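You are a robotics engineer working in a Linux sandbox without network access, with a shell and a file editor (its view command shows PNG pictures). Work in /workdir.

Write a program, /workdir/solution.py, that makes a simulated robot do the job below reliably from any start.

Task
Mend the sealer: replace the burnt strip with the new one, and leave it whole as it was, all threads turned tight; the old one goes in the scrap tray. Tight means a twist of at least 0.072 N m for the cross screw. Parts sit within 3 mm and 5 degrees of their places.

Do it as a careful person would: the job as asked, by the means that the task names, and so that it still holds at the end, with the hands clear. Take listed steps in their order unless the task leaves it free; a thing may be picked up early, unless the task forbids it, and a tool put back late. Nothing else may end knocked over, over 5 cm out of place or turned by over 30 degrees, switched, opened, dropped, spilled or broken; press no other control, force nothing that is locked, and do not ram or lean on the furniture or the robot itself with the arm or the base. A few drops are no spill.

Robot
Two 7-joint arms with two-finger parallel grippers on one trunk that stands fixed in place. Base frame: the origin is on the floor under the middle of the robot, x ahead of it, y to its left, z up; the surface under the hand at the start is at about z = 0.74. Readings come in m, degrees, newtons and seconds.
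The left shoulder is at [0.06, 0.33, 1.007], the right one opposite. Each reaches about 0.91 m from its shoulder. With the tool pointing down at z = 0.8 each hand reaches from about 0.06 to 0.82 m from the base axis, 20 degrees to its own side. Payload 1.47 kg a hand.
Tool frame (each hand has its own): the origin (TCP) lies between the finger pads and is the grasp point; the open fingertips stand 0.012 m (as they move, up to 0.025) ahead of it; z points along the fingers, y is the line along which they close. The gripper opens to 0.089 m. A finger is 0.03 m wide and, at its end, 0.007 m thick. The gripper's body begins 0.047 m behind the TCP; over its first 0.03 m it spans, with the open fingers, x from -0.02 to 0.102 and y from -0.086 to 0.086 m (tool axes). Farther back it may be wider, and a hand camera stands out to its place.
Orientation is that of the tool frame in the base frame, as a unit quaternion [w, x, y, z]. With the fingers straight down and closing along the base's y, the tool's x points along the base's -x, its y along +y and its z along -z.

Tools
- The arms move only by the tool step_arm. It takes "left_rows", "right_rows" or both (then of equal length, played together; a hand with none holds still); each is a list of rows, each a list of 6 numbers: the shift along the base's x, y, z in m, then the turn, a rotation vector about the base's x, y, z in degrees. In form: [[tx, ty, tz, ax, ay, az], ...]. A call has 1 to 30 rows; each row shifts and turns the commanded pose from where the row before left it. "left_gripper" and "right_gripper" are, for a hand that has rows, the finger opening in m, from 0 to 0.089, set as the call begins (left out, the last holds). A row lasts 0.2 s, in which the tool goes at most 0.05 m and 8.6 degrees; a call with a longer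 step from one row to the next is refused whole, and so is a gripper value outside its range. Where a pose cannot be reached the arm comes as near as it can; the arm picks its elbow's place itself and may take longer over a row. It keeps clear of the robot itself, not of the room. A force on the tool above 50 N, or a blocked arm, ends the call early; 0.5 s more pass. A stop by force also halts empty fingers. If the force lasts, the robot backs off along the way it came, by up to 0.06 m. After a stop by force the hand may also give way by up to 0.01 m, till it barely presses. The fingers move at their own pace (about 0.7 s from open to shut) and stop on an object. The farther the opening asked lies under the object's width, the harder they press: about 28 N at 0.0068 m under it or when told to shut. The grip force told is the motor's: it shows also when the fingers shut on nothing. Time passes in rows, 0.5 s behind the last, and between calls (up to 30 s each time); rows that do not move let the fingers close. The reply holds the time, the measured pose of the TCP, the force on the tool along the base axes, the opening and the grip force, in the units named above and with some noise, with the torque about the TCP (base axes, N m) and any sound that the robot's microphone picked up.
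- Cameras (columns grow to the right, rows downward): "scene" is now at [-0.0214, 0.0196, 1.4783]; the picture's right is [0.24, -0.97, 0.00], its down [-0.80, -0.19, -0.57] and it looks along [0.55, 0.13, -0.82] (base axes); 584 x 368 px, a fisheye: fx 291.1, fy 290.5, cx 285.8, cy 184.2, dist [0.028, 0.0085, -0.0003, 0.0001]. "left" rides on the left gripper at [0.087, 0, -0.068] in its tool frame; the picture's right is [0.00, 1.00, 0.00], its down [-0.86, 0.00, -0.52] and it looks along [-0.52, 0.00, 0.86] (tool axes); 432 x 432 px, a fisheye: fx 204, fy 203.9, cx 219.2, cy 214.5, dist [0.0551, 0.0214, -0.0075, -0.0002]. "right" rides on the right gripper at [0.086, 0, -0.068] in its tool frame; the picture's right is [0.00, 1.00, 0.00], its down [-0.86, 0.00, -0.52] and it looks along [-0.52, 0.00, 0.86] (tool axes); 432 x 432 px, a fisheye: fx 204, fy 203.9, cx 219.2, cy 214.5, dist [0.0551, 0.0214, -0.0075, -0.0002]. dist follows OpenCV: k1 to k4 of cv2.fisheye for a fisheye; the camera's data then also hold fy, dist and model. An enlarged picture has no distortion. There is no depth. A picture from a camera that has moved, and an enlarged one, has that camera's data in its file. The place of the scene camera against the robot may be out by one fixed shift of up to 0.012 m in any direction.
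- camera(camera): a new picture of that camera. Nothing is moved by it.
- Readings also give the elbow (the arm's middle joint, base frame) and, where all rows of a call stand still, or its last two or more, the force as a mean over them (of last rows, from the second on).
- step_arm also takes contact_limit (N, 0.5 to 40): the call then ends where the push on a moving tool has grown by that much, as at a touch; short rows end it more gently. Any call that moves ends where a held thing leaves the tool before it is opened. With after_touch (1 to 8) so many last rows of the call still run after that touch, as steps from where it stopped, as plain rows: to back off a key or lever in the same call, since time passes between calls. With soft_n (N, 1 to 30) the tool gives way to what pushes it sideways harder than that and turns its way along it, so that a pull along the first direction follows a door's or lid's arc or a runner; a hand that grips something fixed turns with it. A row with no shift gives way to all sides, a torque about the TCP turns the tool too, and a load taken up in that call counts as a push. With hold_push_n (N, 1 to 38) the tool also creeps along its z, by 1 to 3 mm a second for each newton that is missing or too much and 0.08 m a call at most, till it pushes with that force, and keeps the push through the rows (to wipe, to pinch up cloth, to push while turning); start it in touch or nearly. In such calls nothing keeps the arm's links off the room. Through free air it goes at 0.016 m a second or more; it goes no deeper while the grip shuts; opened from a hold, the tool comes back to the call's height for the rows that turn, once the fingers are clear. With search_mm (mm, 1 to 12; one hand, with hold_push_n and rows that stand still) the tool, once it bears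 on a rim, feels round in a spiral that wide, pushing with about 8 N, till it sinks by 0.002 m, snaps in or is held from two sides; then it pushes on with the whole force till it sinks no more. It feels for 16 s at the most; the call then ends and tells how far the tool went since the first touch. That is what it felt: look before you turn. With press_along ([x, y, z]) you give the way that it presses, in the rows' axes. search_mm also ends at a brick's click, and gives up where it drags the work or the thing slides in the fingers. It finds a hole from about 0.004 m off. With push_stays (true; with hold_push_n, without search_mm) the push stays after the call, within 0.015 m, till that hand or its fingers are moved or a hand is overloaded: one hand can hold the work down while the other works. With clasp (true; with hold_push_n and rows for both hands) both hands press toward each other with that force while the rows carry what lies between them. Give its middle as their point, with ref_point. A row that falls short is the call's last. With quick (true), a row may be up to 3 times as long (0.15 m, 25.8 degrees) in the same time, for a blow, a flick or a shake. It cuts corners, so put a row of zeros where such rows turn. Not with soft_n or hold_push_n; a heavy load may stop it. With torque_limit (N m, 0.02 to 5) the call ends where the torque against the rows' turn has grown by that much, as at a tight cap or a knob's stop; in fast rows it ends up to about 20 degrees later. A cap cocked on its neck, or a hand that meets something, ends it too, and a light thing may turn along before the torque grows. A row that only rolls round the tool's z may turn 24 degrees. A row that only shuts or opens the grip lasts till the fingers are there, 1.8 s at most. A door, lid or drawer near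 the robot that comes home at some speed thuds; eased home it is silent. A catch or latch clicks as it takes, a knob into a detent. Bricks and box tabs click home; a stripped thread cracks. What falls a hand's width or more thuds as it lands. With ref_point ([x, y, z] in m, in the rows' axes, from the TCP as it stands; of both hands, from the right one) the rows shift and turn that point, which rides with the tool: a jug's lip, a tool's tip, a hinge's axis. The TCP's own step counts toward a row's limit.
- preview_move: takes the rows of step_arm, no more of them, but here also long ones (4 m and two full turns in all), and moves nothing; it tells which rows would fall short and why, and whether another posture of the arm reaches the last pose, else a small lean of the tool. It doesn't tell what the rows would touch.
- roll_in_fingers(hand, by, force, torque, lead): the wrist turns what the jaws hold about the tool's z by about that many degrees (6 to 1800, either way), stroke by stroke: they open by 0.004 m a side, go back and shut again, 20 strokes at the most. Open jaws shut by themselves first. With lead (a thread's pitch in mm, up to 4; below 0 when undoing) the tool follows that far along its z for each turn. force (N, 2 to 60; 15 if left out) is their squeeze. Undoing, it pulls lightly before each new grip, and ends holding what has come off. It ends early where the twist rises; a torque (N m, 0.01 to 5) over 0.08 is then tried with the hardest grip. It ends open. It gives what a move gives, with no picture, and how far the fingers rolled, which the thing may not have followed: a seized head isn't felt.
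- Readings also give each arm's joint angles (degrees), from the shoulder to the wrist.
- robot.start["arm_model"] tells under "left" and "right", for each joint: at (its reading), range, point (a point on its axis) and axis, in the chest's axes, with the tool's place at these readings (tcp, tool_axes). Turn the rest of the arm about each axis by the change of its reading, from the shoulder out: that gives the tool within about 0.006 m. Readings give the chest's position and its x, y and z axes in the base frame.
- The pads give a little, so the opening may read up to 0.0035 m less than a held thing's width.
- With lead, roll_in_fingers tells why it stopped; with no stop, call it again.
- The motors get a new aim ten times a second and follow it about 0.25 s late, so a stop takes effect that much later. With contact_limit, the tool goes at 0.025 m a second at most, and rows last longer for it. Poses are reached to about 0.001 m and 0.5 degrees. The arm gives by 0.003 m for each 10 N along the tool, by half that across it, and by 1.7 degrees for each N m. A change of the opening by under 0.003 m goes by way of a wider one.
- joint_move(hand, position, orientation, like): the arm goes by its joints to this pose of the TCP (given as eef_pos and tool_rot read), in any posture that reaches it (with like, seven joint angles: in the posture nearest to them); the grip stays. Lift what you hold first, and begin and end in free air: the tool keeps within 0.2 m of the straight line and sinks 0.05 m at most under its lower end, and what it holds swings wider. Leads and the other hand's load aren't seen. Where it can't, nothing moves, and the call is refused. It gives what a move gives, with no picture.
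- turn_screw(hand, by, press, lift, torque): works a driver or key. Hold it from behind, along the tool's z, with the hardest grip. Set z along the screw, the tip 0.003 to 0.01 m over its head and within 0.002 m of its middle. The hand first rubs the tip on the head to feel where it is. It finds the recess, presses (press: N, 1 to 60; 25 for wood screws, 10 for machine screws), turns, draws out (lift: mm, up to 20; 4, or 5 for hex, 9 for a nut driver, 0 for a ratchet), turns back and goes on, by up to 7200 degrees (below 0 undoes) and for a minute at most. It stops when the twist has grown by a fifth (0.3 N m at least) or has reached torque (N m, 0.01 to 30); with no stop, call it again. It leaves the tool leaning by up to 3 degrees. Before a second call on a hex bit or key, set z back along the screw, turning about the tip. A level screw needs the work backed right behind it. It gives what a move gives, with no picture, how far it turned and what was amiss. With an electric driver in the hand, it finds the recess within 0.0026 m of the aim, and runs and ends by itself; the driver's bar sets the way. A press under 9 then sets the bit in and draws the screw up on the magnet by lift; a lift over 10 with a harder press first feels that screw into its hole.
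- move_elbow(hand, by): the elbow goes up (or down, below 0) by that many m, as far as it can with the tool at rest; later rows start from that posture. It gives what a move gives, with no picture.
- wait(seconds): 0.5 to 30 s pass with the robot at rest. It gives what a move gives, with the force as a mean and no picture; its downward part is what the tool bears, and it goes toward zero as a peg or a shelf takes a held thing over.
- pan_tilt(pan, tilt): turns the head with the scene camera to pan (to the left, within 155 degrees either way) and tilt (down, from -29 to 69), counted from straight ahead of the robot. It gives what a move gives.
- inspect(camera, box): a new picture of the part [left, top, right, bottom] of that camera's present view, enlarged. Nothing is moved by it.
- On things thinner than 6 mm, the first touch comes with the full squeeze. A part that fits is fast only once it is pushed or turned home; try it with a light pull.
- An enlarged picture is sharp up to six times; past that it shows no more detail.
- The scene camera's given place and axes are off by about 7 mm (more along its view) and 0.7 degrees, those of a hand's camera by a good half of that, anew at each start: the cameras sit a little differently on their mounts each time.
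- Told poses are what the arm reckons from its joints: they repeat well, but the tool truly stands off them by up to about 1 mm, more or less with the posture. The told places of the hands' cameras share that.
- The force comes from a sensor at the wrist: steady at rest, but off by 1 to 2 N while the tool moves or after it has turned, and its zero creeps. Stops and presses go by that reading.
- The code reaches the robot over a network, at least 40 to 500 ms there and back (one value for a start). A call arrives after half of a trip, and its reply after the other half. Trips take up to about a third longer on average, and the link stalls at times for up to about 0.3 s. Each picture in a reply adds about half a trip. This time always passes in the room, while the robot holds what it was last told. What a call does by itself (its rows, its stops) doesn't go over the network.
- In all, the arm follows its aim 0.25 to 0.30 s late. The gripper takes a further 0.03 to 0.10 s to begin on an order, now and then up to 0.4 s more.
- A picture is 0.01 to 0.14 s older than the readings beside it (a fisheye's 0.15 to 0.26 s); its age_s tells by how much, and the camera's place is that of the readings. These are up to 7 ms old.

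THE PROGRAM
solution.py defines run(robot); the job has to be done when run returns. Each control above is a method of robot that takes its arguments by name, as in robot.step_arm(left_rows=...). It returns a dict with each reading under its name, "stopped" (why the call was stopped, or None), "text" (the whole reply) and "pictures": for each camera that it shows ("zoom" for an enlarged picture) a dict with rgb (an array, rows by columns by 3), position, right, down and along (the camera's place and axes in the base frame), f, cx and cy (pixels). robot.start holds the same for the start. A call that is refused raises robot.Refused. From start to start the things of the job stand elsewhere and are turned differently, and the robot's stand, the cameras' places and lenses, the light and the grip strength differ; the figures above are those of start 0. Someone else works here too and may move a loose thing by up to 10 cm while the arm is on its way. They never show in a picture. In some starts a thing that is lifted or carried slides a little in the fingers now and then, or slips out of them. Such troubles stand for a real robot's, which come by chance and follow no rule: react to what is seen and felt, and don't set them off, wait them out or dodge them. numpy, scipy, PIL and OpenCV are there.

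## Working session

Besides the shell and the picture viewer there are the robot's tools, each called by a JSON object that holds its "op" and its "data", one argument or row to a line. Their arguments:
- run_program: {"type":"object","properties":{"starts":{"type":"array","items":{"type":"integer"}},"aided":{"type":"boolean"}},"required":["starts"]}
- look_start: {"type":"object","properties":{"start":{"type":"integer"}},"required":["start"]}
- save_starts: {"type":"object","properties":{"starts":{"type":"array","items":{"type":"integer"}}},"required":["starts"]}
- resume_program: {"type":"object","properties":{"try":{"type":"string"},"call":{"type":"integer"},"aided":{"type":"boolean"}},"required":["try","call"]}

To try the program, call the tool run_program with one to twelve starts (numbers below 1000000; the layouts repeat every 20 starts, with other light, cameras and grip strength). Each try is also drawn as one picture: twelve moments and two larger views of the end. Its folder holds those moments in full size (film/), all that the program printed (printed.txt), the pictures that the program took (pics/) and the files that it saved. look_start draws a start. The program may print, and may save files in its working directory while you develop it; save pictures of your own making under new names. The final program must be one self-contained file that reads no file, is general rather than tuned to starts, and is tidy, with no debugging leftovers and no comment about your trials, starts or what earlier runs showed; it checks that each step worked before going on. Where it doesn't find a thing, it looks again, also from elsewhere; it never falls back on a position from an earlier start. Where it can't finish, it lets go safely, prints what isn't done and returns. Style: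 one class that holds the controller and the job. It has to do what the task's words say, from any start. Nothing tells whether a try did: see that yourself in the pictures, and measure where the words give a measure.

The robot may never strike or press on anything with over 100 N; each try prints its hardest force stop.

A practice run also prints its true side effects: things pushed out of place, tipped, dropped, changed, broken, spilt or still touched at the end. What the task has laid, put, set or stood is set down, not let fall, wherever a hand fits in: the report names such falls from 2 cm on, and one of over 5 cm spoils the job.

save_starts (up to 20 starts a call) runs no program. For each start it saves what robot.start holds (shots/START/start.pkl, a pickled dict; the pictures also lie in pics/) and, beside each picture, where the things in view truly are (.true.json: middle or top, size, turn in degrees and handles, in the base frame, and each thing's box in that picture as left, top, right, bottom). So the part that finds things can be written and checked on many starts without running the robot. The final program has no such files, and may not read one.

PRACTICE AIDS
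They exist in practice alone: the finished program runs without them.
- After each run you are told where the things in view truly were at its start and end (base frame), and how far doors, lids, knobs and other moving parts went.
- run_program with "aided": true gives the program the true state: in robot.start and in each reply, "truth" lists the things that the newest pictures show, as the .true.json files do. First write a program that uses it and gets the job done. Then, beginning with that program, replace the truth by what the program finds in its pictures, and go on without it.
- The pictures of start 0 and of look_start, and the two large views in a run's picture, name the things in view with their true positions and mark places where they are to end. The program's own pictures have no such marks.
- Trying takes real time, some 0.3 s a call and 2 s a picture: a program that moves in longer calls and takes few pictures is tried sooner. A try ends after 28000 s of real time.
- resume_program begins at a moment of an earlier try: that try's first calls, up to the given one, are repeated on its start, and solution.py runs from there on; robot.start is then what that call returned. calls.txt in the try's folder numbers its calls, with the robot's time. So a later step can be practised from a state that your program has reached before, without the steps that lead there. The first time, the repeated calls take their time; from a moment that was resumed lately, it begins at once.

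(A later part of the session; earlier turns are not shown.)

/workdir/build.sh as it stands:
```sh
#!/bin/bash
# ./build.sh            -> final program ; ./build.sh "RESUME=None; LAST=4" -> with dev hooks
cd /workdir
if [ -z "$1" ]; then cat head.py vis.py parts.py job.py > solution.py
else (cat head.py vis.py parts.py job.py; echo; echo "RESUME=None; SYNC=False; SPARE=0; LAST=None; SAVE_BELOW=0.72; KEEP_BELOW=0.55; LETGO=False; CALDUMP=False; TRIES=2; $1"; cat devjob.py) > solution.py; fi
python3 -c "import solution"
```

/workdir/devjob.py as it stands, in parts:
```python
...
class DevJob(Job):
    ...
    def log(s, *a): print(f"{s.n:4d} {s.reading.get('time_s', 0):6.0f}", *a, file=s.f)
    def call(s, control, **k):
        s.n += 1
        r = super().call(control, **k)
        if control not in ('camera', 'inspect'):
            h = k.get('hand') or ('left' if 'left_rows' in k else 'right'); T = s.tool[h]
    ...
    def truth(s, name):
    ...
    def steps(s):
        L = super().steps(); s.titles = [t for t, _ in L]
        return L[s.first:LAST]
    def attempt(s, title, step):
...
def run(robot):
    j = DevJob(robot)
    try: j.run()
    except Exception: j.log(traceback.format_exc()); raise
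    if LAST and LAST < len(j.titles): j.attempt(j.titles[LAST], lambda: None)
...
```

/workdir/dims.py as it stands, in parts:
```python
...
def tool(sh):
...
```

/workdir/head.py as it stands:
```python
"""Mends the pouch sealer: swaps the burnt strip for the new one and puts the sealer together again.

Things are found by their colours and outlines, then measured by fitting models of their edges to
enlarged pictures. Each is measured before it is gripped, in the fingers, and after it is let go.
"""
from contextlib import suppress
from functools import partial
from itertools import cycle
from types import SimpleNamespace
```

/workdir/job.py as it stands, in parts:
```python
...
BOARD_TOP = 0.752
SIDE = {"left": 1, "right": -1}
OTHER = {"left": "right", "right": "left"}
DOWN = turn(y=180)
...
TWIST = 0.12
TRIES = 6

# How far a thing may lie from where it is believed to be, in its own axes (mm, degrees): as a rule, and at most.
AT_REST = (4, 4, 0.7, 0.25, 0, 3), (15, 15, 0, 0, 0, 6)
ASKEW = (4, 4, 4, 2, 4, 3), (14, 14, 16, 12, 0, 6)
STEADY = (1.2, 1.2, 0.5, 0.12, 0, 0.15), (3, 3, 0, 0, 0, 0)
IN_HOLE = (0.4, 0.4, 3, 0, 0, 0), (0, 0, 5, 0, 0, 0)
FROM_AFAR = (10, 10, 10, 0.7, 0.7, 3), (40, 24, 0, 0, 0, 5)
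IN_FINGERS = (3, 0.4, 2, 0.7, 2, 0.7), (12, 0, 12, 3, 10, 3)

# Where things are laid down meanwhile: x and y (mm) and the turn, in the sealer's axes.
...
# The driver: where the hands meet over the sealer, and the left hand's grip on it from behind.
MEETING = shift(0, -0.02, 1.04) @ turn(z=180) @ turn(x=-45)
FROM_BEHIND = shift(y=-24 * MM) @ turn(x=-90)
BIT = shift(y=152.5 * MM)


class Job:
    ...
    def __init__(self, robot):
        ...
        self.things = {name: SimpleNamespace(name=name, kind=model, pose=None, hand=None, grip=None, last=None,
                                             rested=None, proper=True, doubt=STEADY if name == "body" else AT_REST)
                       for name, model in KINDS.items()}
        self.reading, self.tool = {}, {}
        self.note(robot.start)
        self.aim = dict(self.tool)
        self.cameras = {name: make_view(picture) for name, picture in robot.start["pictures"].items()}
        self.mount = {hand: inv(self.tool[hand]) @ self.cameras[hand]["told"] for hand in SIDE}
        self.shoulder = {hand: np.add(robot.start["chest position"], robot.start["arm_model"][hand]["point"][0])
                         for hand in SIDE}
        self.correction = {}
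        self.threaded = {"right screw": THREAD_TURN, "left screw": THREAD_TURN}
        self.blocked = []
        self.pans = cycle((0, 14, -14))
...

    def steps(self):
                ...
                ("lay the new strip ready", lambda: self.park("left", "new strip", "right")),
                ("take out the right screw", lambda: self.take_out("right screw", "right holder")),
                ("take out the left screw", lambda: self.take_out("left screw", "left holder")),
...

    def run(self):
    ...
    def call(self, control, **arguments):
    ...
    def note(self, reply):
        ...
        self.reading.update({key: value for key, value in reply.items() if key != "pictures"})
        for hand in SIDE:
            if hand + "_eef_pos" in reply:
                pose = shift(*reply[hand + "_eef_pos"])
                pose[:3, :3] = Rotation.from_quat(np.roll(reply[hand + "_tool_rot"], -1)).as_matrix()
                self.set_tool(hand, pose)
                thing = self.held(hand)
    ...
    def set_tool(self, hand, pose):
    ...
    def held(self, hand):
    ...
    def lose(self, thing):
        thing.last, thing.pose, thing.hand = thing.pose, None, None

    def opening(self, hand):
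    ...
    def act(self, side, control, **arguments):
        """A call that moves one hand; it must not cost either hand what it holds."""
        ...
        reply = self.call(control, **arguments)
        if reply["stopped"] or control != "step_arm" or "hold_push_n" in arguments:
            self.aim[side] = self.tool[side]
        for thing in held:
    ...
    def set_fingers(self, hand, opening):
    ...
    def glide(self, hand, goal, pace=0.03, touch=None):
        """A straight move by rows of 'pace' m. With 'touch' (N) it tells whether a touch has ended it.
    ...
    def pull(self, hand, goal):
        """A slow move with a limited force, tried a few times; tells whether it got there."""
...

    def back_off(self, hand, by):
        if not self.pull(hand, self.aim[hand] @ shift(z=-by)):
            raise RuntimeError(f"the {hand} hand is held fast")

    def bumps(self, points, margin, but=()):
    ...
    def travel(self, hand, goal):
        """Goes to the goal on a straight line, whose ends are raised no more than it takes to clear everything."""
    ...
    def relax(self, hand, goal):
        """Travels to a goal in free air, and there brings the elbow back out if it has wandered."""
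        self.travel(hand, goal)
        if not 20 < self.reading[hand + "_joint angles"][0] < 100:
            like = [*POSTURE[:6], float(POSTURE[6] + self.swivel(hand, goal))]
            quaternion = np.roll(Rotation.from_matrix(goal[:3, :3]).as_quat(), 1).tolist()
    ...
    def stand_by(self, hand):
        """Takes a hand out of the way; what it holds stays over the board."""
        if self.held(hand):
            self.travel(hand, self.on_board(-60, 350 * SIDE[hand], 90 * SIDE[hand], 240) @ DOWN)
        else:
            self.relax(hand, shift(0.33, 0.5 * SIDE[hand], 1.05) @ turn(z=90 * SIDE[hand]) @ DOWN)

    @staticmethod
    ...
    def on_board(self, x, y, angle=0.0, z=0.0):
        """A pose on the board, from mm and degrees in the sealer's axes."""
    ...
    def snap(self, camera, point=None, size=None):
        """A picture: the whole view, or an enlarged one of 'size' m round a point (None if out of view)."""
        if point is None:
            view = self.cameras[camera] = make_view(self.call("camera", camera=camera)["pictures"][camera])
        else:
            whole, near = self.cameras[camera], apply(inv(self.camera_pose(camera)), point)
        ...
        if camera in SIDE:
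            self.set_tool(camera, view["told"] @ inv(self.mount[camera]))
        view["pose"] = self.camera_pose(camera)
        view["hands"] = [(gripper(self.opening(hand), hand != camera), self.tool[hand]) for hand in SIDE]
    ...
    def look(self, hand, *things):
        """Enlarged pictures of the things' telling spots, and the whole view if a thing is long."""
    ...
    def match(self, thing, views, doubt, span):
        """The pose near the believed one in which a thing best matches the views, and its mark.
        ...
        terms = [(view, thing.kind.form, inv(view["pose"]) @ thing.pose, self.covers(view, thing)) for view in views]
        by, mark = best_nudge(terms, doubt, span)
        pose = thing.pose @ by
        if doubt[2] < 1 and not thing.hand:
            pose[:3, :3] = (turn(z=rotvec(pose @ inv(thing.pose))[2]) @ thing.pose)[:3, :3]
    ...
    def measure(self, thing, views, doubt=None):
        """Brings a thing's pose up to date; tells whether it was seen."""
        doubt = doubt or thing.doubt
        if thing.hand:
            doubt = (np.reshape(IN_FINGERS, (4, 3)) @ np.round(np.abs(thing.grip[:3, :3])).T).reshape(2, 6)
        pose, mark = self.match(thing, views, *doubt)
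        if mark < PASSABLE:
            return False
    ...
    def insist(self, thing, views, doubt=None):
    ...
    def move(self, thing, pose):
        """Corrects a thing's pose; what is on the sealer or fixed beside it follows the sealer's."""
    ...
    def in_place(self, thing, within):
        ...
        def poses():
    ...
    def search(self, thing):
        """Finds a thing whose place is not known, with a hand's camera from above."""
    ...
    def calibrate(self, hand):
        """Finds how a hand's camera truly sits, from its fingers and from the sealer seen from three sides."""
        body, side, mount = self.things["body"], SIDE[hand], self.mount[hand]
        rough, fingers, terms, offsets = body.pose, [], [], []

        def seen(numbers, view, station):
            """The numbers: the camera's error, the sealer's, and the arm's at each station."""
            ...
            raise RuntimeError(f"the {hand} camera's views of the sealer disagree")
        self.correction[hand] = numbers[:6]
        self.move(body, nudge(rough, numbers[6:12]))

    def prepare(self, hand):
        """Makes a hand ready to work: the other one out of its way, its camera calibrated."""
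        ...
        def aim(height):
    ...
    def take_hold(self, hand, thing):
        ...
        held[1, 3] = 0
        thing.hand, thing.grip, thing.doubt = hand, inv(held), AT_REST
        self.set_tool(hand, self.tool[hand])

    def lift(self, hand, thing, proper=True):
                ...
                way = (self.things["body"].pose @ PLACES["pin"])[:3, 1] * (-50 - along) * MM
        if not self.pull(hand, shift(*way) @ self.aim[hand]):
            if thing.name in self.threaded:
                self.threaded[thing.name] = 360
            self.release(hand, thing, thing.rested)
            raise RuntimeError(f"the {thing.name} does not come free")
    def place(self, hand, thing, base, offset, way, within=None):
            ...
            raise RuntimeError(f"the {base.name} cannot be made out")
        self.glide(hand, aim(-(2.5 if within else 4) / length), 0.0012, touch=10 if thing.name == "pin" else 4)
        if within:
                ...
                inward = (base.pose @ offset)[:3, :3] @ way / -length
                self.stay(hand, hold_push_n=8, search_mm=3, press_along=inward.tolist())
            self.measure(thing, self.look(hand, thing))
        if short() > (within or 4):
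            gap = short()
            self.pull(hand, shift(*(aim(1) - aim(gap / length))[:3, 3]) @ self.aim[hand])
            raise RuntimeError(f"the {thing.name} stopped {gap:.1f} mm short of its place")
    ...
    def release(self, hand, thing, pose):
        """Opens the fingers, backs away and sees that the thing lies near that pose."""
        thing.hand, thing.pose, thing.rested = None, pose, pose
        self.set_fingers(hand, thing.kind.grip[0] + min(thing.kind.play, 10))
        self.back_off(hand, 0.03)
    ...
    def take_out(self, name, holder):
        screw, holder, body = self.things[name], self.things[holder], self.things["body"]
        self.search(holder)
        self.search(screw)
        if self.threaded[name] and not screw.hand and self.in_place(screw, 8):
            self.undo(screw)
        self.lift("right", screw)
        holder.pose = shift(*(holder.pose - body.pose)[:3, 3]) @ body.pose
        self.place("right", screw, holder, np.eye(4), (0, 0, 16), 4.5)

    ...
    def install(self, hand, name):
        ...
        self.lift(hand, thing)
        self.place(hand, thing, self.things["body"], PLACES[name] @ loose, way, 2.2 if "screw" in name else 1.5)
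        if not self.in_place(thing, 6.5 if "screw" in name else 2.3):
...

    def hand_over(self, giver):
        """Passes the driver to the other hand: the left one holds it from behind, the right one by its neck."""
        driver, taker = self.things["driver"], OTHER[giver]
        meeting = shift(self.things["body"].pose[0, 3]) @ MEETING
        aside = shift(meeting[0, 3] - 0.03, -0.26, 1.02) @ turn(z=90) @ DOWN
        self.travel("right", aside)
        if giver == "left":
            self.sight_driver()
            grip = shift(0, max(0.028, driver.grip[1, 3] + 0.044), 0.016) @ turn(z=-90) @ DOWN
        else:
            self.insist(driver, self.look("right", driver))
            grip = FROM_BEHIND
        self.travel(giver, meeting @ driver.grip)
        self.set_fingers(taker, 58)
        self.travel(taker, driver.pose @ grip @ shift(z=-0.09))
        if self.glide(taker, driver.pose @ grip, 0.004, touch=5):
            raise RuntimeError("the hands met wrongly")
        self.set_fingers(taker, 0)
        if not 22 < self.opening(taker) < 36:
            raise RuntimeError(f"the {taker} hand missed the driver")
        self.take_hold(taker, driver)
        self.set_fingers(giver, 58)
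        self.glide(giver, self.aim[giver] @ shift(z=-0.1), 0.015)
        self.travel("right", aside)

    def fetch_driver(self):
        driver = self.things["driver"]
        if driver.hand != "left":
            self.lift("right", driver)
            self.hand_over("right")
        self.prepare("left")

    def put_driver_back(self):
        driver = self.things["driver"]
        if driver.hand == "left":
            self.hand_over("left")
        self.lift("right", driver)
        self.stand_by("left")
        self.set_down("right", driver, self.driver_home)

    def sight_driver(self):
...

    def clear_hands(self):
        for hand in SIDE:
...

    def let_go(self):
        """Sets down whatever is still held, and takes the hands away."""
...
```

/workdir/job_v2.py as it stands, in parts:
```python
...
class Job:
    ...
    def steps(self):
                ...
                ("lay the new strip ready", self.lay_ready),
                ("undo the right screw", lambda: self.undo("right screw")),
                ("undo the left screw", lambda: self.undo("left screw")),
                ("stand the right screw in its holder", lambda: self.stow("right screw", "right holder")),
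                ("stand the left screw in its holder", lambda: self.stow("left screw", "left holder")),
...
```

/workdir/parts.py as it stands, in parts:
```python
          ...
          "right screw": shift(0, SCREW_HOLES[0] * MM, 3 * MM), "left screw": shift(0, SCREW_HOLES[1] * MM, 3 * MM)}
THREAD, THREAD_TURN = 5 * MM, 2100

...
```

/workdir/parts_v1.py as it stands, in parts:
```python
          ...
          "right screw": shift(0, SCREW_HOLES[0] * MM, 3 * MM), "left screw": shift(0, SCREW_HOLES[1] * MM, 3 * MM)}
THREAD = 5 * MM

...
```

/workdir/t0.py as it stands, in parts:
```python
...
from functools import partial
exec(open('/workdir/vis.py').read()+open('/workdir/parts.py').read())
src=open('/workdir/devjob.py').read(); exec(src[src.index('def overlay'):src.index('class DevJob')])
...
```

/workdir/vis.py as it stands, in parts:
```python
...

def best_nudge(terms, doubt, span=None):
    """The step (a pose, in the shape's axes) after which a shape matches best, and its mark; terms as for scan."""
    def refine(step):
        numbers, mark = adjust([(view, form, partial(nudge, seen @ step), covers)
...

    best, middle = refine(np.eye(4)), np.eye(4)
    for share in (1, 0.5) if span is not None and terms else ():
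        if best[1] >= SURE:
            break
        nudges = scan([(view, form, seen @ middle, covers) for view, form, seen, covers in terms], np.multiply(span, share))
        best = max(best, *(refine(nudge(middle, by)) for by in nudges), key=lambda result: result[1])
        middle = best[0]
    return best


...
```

```bash
cd /workdir && cp job.py job_v3.py && python3 - <<'EOF'
import re
s=open('job.py').read()
def rep(a,b,n=1):
    global s
    assert s.count(a)==n,(s.count(a),a)
    s=s.replace(a,b)
rep('''# How far a thing may lie from where it is believed to be, in its own axes (mm, degrees): as a rule, and at most.
''','''# How far a thing may lie from where it is believed to be (mm, degrees): as a rule, and at most.
# The axes are the thing's own with z up, or the tool's if it is held.
''')
rep('''IN_FINGERS = (3, 0.4, 2, 0.7, 2, 0.7), (12, 0, 12, 3, 10, 3)
''','''IN_FINGERS = (3, 0.4, 0.6, 0.7, 2, 0.7), (12, 0, 12, 3, 10, 3)
END_ON = (3, 0.4, 0.3, 1.5, 4, 0), (5, 0, 0, 3, 10, 0)
''')
rep('''MEETING = shift(0, -0.02, 1.04) @ turn(z=180) @ turn(x=-45)
FROM_BEHIND = shift(y=-24 * MM) @ turn(x=-90)
''','''MEETING = shift(0.085, -0.02, 0.94) @ turn(z=180) @ turn(x=-45)
FROM_BEHIND = shift(y=-24 * MM) @ turn(x=-90)
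''')
rep('''rested=None, proper=True, doubt=STEADY if name == "body" else AT_REST)''',
    '''rested=None, proper=True, doubt=STEADY if name == "body" else AT_REST)''')
rep('''        self.reading, self.tool = {}, {}
''','''        self.reading, self.tool, self.settled = {}, {}, True
        self.offset = {hand: np.zeros(3) for hand in SIDE}
''')
rep('''        self.threaded = {"right screw": THREAD_TURN, "left screw": THREAD_TURN}
''','''        self.threaded = {"right screw": None, "left screw": None}
''')
rep('''                ("take out the right screw", lambda''','''                ("undo the right screw", lambda: self.undo("right screw")),
                ("undo the left screw", lambda: self.undo("left screw")),
                ("take out the right screw", lambda''')
rep('''pose = shift(*reply[hand + "_eef_pos"])''','''pose = shift(*reply[hand + "_eef_pos"] + self.offset[hand])''')
rep('''        thing.last, thing.pose, thing.hand = thing.pose, None, None
''','''        thing.last, thing.pose, thing.hand, thing.doubt = thing.pose, None, None, AT_REST
''')
rep('''        if reply["stopped"] or control != "step_arm" or "hold_push_n" in arguments:
''','''        self.settled = control == "wait"
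        if reply["stopped"] or control not in ("step_arm", "wait") or "hold_push_n" in arguments:
''')
rep('''    def back_off(self, hand, by):
        if not self.pull(hand, self.aim[hand] @ shift(z=-by)):
            raise RuntimeError(f"the {hand} hand is held fast")
''','''    def back_off(self, hand, by):
        if not self.pull(hand, self.aim[hand] @ shift(z=-by)):
            raise RuntimeError(f"the {hand} hand is held fast")
''')
rep('''        """Travels to a goal in free air, and there brings the elbow back out if it has wandered."""
        self.travel(hand, goal)
        if not 20 < self.reading[hand + "_joint angles"][0] < 100:
''','''        """If the elbow has wandered, travels to a goal in free air and brings it back there."""
        if not 0 < self.reading[hand + "_joint angles"][0] < 110:
            self.travel(hand, goal)
''')
rep('''            self.travel(hand, self.on_board(-60, 350 * SIDE[hand], 90 * SIDE[hand], 240) @ DOWN)
        else:
            self.relax(hand, shift(0.33, 0.5 * SIDE[hand], 1.05) @ turn(z=90 * SIDE[hand]) @ DOWN)
''','''            self.travel(hand, self.on_board(-40, 330 * SIDE[hand], 0, 230) @ DOWN)
        else:
            goal = shift(0.33, 0.5 * SIDE[hand], 1.05) @ turn(z=90 * SIDE[hand]) @ DOWN
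            self.travel(hand, goal)
            self.relax(hand, goal)
''')
rep('''        if point is None:
            view = self.cameras[camera] = make_view(self.call("camera", camera=camera)["pictures"][camera])
''','''        if not self.settled:
            self.act(camera, "wait", seconds=0.5)
        if point is None:
            view = self.cameras[camera] = make_view(self.call("camera", camera=camera)["pictures"][camera])
''')
rep('''            self.set_tool(camera, view["told"] @ inv(self.mount[camera]))
''','''            view["told"] = shift(*self.offset[camera]) @ view["told"]
            self.set_tool(camera, view["told"] @ inv(self.mount[camera]))
''')
rep('''        by, mark = best_nudge(terms, doubt, span)
        pose = thing.pose @ by
''','''        axes = ((2, 1, 0), (0, 2, 1), (0, 1, 2))[np.abs(thing.pose[2, :3]).argmax()]
        if thing.hand:
            axes = np.abs(thing.grip[:3, :3]).argmax(1)
        order = np.r_[axes, np.add(axes, 3)]
        by, mark = best_nudge(terms, np.take(doubt, order), np.take(span, order), 0.15 if thing.hand else 0.05)
        pose = thing.pose @ by
''')
rep('''        doubt = doubt or thing.doubt
        if thing.hand:
            doubt = (np.reshape(IN_FINGERS, (4, 3)) @ np.round(np.abs(thing.grip[:3, :3])).T).reshape(2, 6)
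        pose, mark = self.match(thing, views, *doubt)
''','''        pose, mark = self.match(thing, views, *doubt or thing.doubt)
''')
rep('''        self.correction[hand] = numbers[:6]
        self.move(body, nudge(rough, numbers[6:12]))
''','''        self.correction[hand], measured = numbers[:6], nudge(rough, numbers[6:12])
        if OTHER[hand] not in self.correction:
            self.move(body, raised(measured, (rough - measured)[2, 3]))
        self.offset[hand] = (body.pose - measured)[:3, 3]
        self.aim[hand], self.tool[hand] = (shift(*self.offset[hand]) @ poses[hand] for poses in (self.aim, self.tool))
''')
rep('''        """Finds how a hand's camera truly sits, from its fingers and from the sealer seen from three sides."""
''','''        """Finds how a hand's camera truly sits, from its fingers and from the sealer seen from three sides.

        The arm's readings get an offset, so that both hands agree on where the sealer is.
        """
''')
rep('''        thing.hand, thing.grip, thing.doubt = hand, inv(held), AT_REST
''','''        end_on = "screw" in thing.name or (thing.name, hand) == ("driver", "left") and held[2, 1] > 0.7
        thing.hand, thing.grip, thing.doubt = hand, inv(held), END_ON if end_on else IN_FINGERS
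''')
rep('''        if not self.pull(hand, shift(*way) @ self.aim[hand]):
            if thing.name in self.threaded:
                self.threaded[thing.name] = 360
            self.release''','''        goal, screwed = shift(*way) @ self.aim[hand], "screw" in thing.name and self.in_place(thing, 8)
        if self.glide(hand, goal, 0.003, touch=5) if screwed else not self.pull(hand, goal):
            if screwed:
                self.threaded[thing.name] = None
            self.release''')
rep('''        thing.hand, thing.pose, thing.rested = None, pose, pose
''','''        thing.hand, thing.pose, thing.rested, thing.doubt = None, pose, pose, AT_REST
''')
rep('''hold_push_n=8, search_mm=3,''','''hold_push_n=8, search_mm=3,''')
rep('''        if short() > (within or 4):
            gap = short()
''','''        if short() > (within or 7):
            gap = short()
            self.aim[hand] = self.tool[hand]
''')
rep('''        self.glide(hand, aim(-(2.5 if within else 4) / length)''','''        self.glide(hand, aim(-(3 if within else 5) / length)''')
rep('''        self.search(holder)
        self.search(screw)
        if self.threaded[name] and not screw.hand and self.in_place(screw, 8):
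            self.undo(screw)
        self.lift("right", screw)
''','''        self.search(holder)
        self.undo(name)
        self.lift("right", screw)
''')
rep('''np.eye(4), (0, 0, 16), 4.5)''','''np.eye(4), (0, 0, 16), 7)''')
rep('''way, 2.2 if "screw" in name else 1.5)''','''way, 2.3 if name == "pin" or "screw" in name else 3.3)''')
a=s.index('    def hand_over(self'); b=s.index('    def clear_hands(self')
s=s[:a]+'''    def hand_over(self, giver):
        """Passes the driver to the other hand: the left one holds it from behind, the right one by its neck."""
        driver, taker = self.things["driver"], OTHER[giver]
        meeting = shift(self.things["body"].pose[0, 3]) @ MEETING
        aside = shift(meeting[0, 3] - 0.07, -0.25, 0.95) @ turn(z=90) @ DOWN
        self.travel("right", aside)
        if giver == "left":
            self.sight_driver(0)
            grip = shift(0, max(NECK, driver.grip[1, 3] + 0.044), 0.016) @ turn(z=-90) @ DOWN
        else:
            self.measure(driver, self.look("right", driver))
            grip = FROM_BEHIND
        self.travel(giver, meeting @ driver.grip)
        self.set_fingers(taker, 66)
        self.travel(taker, driver.pose @ grip @ shift(z=-0.1))
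        if self.glide(taker, driver.pose @ grip, 0.004, touch=5):
            raise RuntimeError("the hands met wrongly")
        if DEEP and taker == "left" and self.glide(taker, self.aim[taker] @ shift(z=0.0195), 0.002, touch=3.5):
            self.back_off(taker, 0.001)
        self.set_fingers(taker, 0)
        if not 22 < self.opening(taker) < 36:
            raise RuntimeError(f"the {taker} hand missed the driver")
        self.take_hold(taker, driver)
        self.set_fingers(giver, 58)
        self.glide(giver, self.aim[giver] @ shift(z=-0.1), 0.015)
        self.travel("right", aside)

    def fetch_driver(self):
        driver = self.things["driver"]
        if driver.hand != "left":
            self.lift("right", driver)
            self.hand_over("right")
        self.prepare("left")

    def put_driver_back(self):
        driver = self.things["driver"]
        if driver.hand == "left":
            self.hand_over("left")
        self.lift("right", driver)
        self.stand_by("left")
        self.set_down("right", driver, self.driver_home)

    def tip_over(self, pose, height):
        """The left tool's pose, upright, that has the driver's tip that far over a pose."""
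        upright = turn(z=heading(self.things["body"].pose) + 90) @ DOWN
        tip = (upright @ inv(self.things["driver"].grip) @ BIT)[:3, 3]
        return shift(*pose[:3, 3] + (0, 0, height) - tip) @ upright

    def sight_driver(self, y):
        """Feels on the bare board how far the driver stands out of the left hand, then sees how it leans.

        Tells whether it is still held well.
        """
        driver, spot = self.things["driver"], self.on_board(80, y)
        self.relax("left", self.tip_over(spot, 0.18))
        self.travel("left", self.tip_over(spot, 0.045))
        if not self.glide("left", self.tip_over(spot, -0.035), 0.004, touch=4):
            raise RuntimeError("the driver's tip does not reach the board")
        driver.grip = shift(y=(spot - driver.pose @ BIT)[2, 3]) @ driver.grip
        self.glide("left", raised(self.aim["left"], 0.05), 0.015)
        self.insist(driver, self.look("left", driver))
        return driver.grip[1, 2] > np.cos(np.radians(4.5)) and driver.grip[1, 3] > -0.038

    def sight_screw(self, screw):
        """Holds the driver, well gripped, over a screw and measures that; gives how high it stands (m)."""
        body, seat = self.things["body"], PLACES[screw.name]
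        self.fetch_driver()
        if not self.sight_driver(seat[1, 3] / MM):
            self.hand_over("left")
            self.fetch_driver()
            self.sight_driver(seat[1, 3] / MM)
        self.travel("left", self.tip_over(screw.pose, 0.034))
        views = self.look("left", screw, body)
        self.measure(body, views)
        screw.pose = body.pose @ seat @ shift(z=np.clip(apart(body.pose @ seat, screw.pose)[2] * MM, 0, THREAD))
        if not self.measure(screw, views, IN_HOLE):
            self.lose(screw)
            raise RuntimeError(f"the {screw.name} is not to be seen in its hole")
        screw.rested = screw.pose
        return apart(body.pose @ seat, screw.pose)[2] * MM

    def drive(self, screw, by, torque):
        """One spell of turning a screw; gives why it ended and how far it turned."""
        goal = self.tip_over(screw.pose, 0.0095)
        self.glide("left", raised(goal, 0.0145), 0.004)
        if self.glide("left", goal, 0.002, touch=4):
            self.back_off("left", 0.005)
        reply = self.act("left", "turn_screw", hand="left", by=by, press=10, lift=4, torque=torque)
        self.back_off("left", 0.03)
        return reply["stopped"] or "time", abs(reply.get("turned") or 0)

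    def undo(self, name):
        """Turns a screw out to its thread's end. A spell that began past that could cock it and wrench the driver.

        For a screw that is still in its thread, self.threaded tells why the last spell ended.
        """
        screw = self.things[name]
        for _ in range(15):
            self.search(screw)
            if name not in self.threaded or not self.in_place(screw, 8):
                return
            height, why = self.sight_screw(screw), self.threaded[name]
            if why and height > THREAD * (0.7 if "no further" in why else 0.87):
                del self.threaded[name]
                screw.pose = self.things["body"].pose @ PLACES[name] @ shift(z=THREAD)
            else:
                self.threaded[name], _ = self.drive(screw, -7200, 0.4 if height < 0.25 * THREAD else 0.16)
        raise RuntimeError(f"the {name} does not come loose")

    def tighten(self, name):
        """Turns a screw in until it stands low and has twice stopped the driver, the second time at once."""
        screw, stops, turned = self.things[name], 0, None
        self.search(screw)
        if screw.hand or not self.in_place(screw, 8):
            self.install("right", name)
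        for _ in range(20):
            if self.sight_screw(screw) > 0.35 * THREAD:
                stops = 0
            elif stops > 1 and turned < 100:
                return
            why, turned = self.drive(screw, 7200, TWIST)
            stops, turned = (stops + 1, turned) if "twist has grown" in why else (stops, np.inf)
        raise RuntimeError(f"the {name} does not get tight")

'''+s[b:]
rep('''        for hand in SIDE:
            if not self.held(hand) and (self.tool[hand][2, 3] < BOARD_TOP + 0.17 or self.tool[hand][2, 2] > -0.9):
                self.set_fingers(hand, self.opening(hand) + 12)
                self.back_off(hand, 0.07)
''','''        self.aim = dict(self.tool)
        for hand in SIDE:
            if not self.held(hand) and (self.tool[hand][2, 3] < BOARD_TOP + 0.13 or self.tool[hand][2, 2] > -0.9):
                self.set_fingers(hand, self.opening(hand) + 12)
                self.back_off(hand, 0.05)
''')
rep('''BIT = shift(y=152.5 * MM)
''','''BIT = shift(y=152.5 * MM)
NECK, DEEP = 0.028, False
''')
open('job.py','w').write(s)
s=open('vis.py').read()
rep('''def best_nudge(terms, doubt, span=None):
    """The step (a pose, in the shape's axes) after which a shape matches best, and its mark; terms as for scan."""
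''','''def best_nudge(terms, doubt, span, lead=0.0):
    """The step (a pose, in the shape's axes) after which a shape matches best, and its mark; terms as for scan.

    A far step must beat the nearest one's mark by the lead.
    """
''')
rep('''    best, middle = refine(np.eye(4)), np.eye(4)
    for share in (1, 0.5) if span is not None and terms else ():
        if best[1] >= SURE:
            break
''','''    best = nearest = refine(np.eye(4))
    middle = np.eye(4)
    for share in (1, 0.5) if np.any(span) and terms else ():
        if best[1] >= SURE:
            break
''')
rep('''        middle = best[0]
    return best
''','''        middle = best[0]
    return nearest if nearest[1] >= max(best[1] - lead, PASSABLE) else best
''')
open('vis.py','w').write(s)
s=open('parts.py').read()
rep('THREAD, THREAD_TURN = 5 * MM, 2100','THREAD = 5 * MM')
open('parts.py','w').write(s)
EOF
grep -n "def swivel" -B2 -A12 job.py | head -40; cat kin.py
```

```text
243-
244-    @staticmethod
245:    def swivel(hand, pose):
246-        """How far the wrist has to turn from its usual stand, in which the camera is on the inner side."""
247-        return (SIDE[hand] * heading(pose) + 40) % 360 - 130
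248-
249-    def reaches(self, hand, pose):
250-        x, y, z = apply(pose, (0, 0, -0.27)) - self.shoulder[hand]
251-        return (np.hypot(x, y) > 0.195 and np.linalg.norm([x, y, max(z, 0.2)]) < 0.72
252-                and -SIDE[hand] * y < 2.7 * x and -100 < self.swivel(hand, pose) < 200)
253-
254-    def on_board(self, x, y, angle=0.0, z=0.0):
255-        """A pose on the board, from mm and degrees in the sealer's axes."""
256-        return self.things["body"].pose @ shift(x * MM, y * MM, (z - DECK_HEIGHT) * MM) @ turn(z=angle)
257-
import pickle, numpy as np
from devlib import *
from scipy.optimize import least_squares
M=pickle.load(open('shots/0/start.pkl','rb'))['arm_model']
CH=A(0,0,1.007)
def fk(h,q,allp=False):
    m=M[h]; R=np.eye(3); t=np.zeros(3); pts=[]
    for i in range(7):
        a=np.array(m['axis'][i]); a=a/np.linalg.norm(a); p=np.array(m['point'][i])
        pts.append(R@p+t+CH)
        Ri=Rot.from_rotvec(a*np.radians(q[i]-m['at'][i])).as_matrix()
        t=t+R@(p-Ri@p); R=R@Ri
    P=R@np.array(m['tcp'])+t+CH; T=R@np.array(m['tool_axes']).T
    return (P,T,pts) if allp else (P,T)
def ik(h,P,T,q0,w=0.0005):
    rg=np.array(M[h]['range'])
    q0=np.array(q0,float)
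    def f(q,w):
        p,R=fk(h,q); return np.r_[(p-P)*10,Rot.from_matrix(R@T.T).as_rotvec(),w*(q-q0)]
    q=least_squares(f,np.clip(q0,rg[:,0]+1,rg[:,1]-1),bounds=(rg[:,0],rg[:,1]),args=(w,)).x
    q=least_squares(f,q,bounds=(rg[:,0],rg[:,1]),args=(w/100,)).x
    return q,np.linalg.norm(f(q,0))
if __name__=='__main__':
    print(fk('left',[75.0, 0.4, -33.0, 121.1, 0.6, 58.7, -48.5]))
    for h in M: print(h,[np.round(p,3) for p in fk(h,[0]*7,True)[2]],fk(h,[0]*7))
    q0=[72.8,-18.2,-41.6,116.6,-12.2,77.5,-60]
    q,e=ik('right',A(0.262,-0.29,0.785),rz(-90)@DOWN,q0); print('pick',q.round(),e)
    # driver direction = tool x of the right hand; tilt = how far the tip is lowered
    for P in (A(0.33,-0.05,1.0),A(0.40,-0.05,1.05)):
      for yaw in (0,20,45,70,90):
        for tilt in (90,60,45,0):
            T=rz(yaw)@ry(-tilt)@DOWN
            out=[]
            for j7 in (-100,100):
                qq,e=ik('right',P,T,list(q[:6])+[j7]); out.append(f"{qq.round()} {e:.3f} el{fk('right',qq,True)[2][3].round(2)}")
            print(P,yaw,tilt,*out)
```

```bash
cd /workdir && python3 - <<'EOF'
import re
s=open('job.py').read()
def rep(a,b,n=1):
    global s
    assert s.count(a)==n,(s.count(a),a)
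    s=s.replace(a,b)
rep('''        if driver.hand != "left":
            self.lift("right", driver)''','''        if driver.hand != "left" or not driver.proper:
            self.lift("right", driver)''')
rep('''        if driver.hand == "left":
            self.hand_over("left")''','''        if driver.hand == "left" and driver.proper:
            self.hand_over("left")''')
open('job.py','w').write(s)
s=open('devjob.py').read()
a=s.index('    def sight_screw('); b=s.index('    def let_go(')
s=s[:a]+'''    def sight_driver(s, y):
        ok = super().sight_driver(y); g = inv(s.things['driver'].grip)
        s.log('DRIVER', ok, 'tip', np.round((g @ BIT)[:3, 3] * 1000, 1), 'lean', np.round(np.degrees(g[:2, 1]), 1), 'w', round(s.opening('left'), 1)); s.truth('driver')
        return ok
    def sight_screw(s, screw):
        h = super().sight_screw(screw); s.log('HEIGHT', screw.name, round(h * 1000, 1), 'threaded', s.threaded.get(screw.name)); s.truth(screw.name)
        return h
'''+s[b:]
rep('''        s.n += 1
''','''        s.n += 1
        if time.time() - s.t0 > CAP: raise TimeoutError
''')
rep('''        L = super().steps(); s.titles = [t for t, _ in L]
''','''        L = PLAN(s, super().steps()); s.titles = [t for t, _ in L]
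''')
rep('''    j = DevJob(robot)
    try: j.run()
''','''    j = DevJob(robot); SETUP(j)
    try: j.run()
    except TimeoutError: j.log('CAPPED'); return
''')
s+='''def PLAN(s, L): return L
def SETUP(j): pass
'''
open('devjob.py','w').write(s)
open('build.sh','w').write('''#!/bin/bash
# ./build.sh            -> final program ; ./build.sh "RESUME=None; LAST=4" [plan.py] -> with dev hooks
cd /workdir
if [ -z "$1" ]; then cat head.py vis.py parts.py job.py > solution.py
else (cat head.py vis.py parts.py job.py; echo; echo "RESUME=None; SYNC=False; CAP=4500; LAST=None; SAVE_BELOW=0.72; LETGO=False; TRIES=3; $1"; cat devjob.py $2) > solution.py; fi
python3 -c "import solution"
''')
open('plan_a.py','w').write('''
def SETUP(j):
    global DEEP, NECK
    DEEP = bool(int(j.robot.start['pictures']['scene']['rgb'].astype(int).sum()) % 2)
    if DEEP: NECK = 0.038; KINDS['driver'].grip = (26, 38, -10, 1)
    j.log('DEEP', DEEP)
def PLAN(s, L):
    if not SHORT: return L
    def once():
        screw = s.things['right screw']; s.sight_screw(screw); s.drive(screw, -100, 0.4); s.sight_screw(screw); s.stand_by('left')
    return L[:4] + [('once', once), ('tighten', lambda: s.tighten('right screw'))] + L[-4:]
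''')
EOF
cat > /tmp/k.py <<'EOF'
exec(open('/workdir/vis.py').read()+open('/workdir/parts.py').read())
import kin
print(kin.M['left']['range'])
DOWN=turn(y=180)
for bx in (.402,.502):
  for M in (shift(bx,-.02,1.04),shift(bx+.085,-.02,.94)):
    M=M@turn(z=180)@turn(x=-45)
    L=M@shift(y=-.024)@turn(x=-90); R=M@shift(0,.028,.016)@turn(z=-90)@DOWN
    for h,T,q in (('left',L,[62,-40,-28,120,-30,110,-58]),('right',R,[62,-40,-28,120,-30,110,120])):
        for back in (0,.1):
            qq,e=kin.ik(h,(T@shift(z=-back))[:3,3],T[:3,:3],q); print(bx,M[2,3],h,back,qq.round(),round(e,3))
EOF
PYTHONPATH=/workdir python3 /tmp/k.py; ./build.sh "SHORT=True; CAP=1300" plan_a.py
```

```text
Traceback (most recent call last):
  File "/tmp/k.py", line 1, in <module>
    exec(open('/workdir/vis.py').read()+open('/workdir/parts.py').read())
    ~~~~^^^^^^^^^^^^^^^^^^^^^^^^^^^^^^^^^^^^^^^^^^^^^^^^^^^^^^^^^^^^^^^^^
  File "<string>", line 1, in <module>
ModuleNotFoundError: No module named 'cv2'
```

```bash
cd /workdir && PYTHONPATH=$PYTHONPATH:/workdir python3 /tmp/k.py
```

```text
Traceback (most recent call last):
  File "/tmp/k.py", line 1, in <module>
    exec(open('/workdir/vis.py').read()+open('/workdir/parts.py').read())
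    ~~~~^^^^^^^^^^^^^^^^^^^^^^^^^^^^^^^^^^^^^^^^^^^^^^^^^^^^^^^^^^^^^^^^^
  File "<string>", line 484, in <module>
  File "<string>", line 462, in kind
NameError: name 'SimpleNamespace' is not defined
```

```bash
cd /workdir && sed -i "1s#.*#exec(open('/workdir/t0.py').read())#" /tmp/k.py && PYTHONPATH=$PYTHONPATH:/workdir python3 /tmp/k.py
```

```text
[[-175.0, 175.0], [-116.0, 118.0], [-175.0, 175.0], [-3.0, 181.0], [-175.0, 175.0], [-95.0, 178.0], [-175.0, 175.0]]
0.402 1.04 left 0 [ 122.  -74.  -66.  132.  -52.   52. -105.] 0.0
0.402 1.04 left 0.1 [ 112.  -74.  -55.  127.  -39.   64. -112.] 0.0
0.402 1.04 right 0 [ 92. -46. -60. 141.  -2.  37. 124.] 0.0
0.402 1.04 right 0.1 [ 80. -51. -51. 134.  -1.  55. 123.] 0.0
0.402 0.94 left 0 [ -54.   58.   90.  126.  -34.   32. -131.] 0.0
0.402 0.94 left 0.1 [ 119.  -83.  -70.  123.  -54.   62. -118.] 0.0
0.402 0.94 right 0 [ 51.   4. -32. 128.  63.  52.  66.] 0.0
0.402 0.94 right 0.1 [102. -60. -77. 129. -23.  48. 126.] 0.0
0.502 1.04 left 0 [ 133.  -78.  -71.  113.  -55.   60. -113.] 0.0
0.502 1.04 left 0.1 [ 125.  -74.  -62.  109.  -44.   70. -119.] 0.0
0.502 1.04 right 0 [ 56.  -2. -38. 119.  50.  59.  82.] 0.0
0.502 1.04 right 0.1 [104. -53. -70. 116. -13.  59. 126.] 0.0
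0.502 0.94 left 0 [ -26.   32.   56.  105.   24.   40. -175.] 0.0
0.502 0.94 left 0.1 [ -43.   26.   66.  103.   24.   53. -175.] 0.0
0.502 0.94 right 0 [ 33.  21. -21. 106.  63.  61.  68.] 0.0
0.502 0.94 right 0.1 [ 31.  15. -28. 104.  56.  72.  71.] 0.0
```

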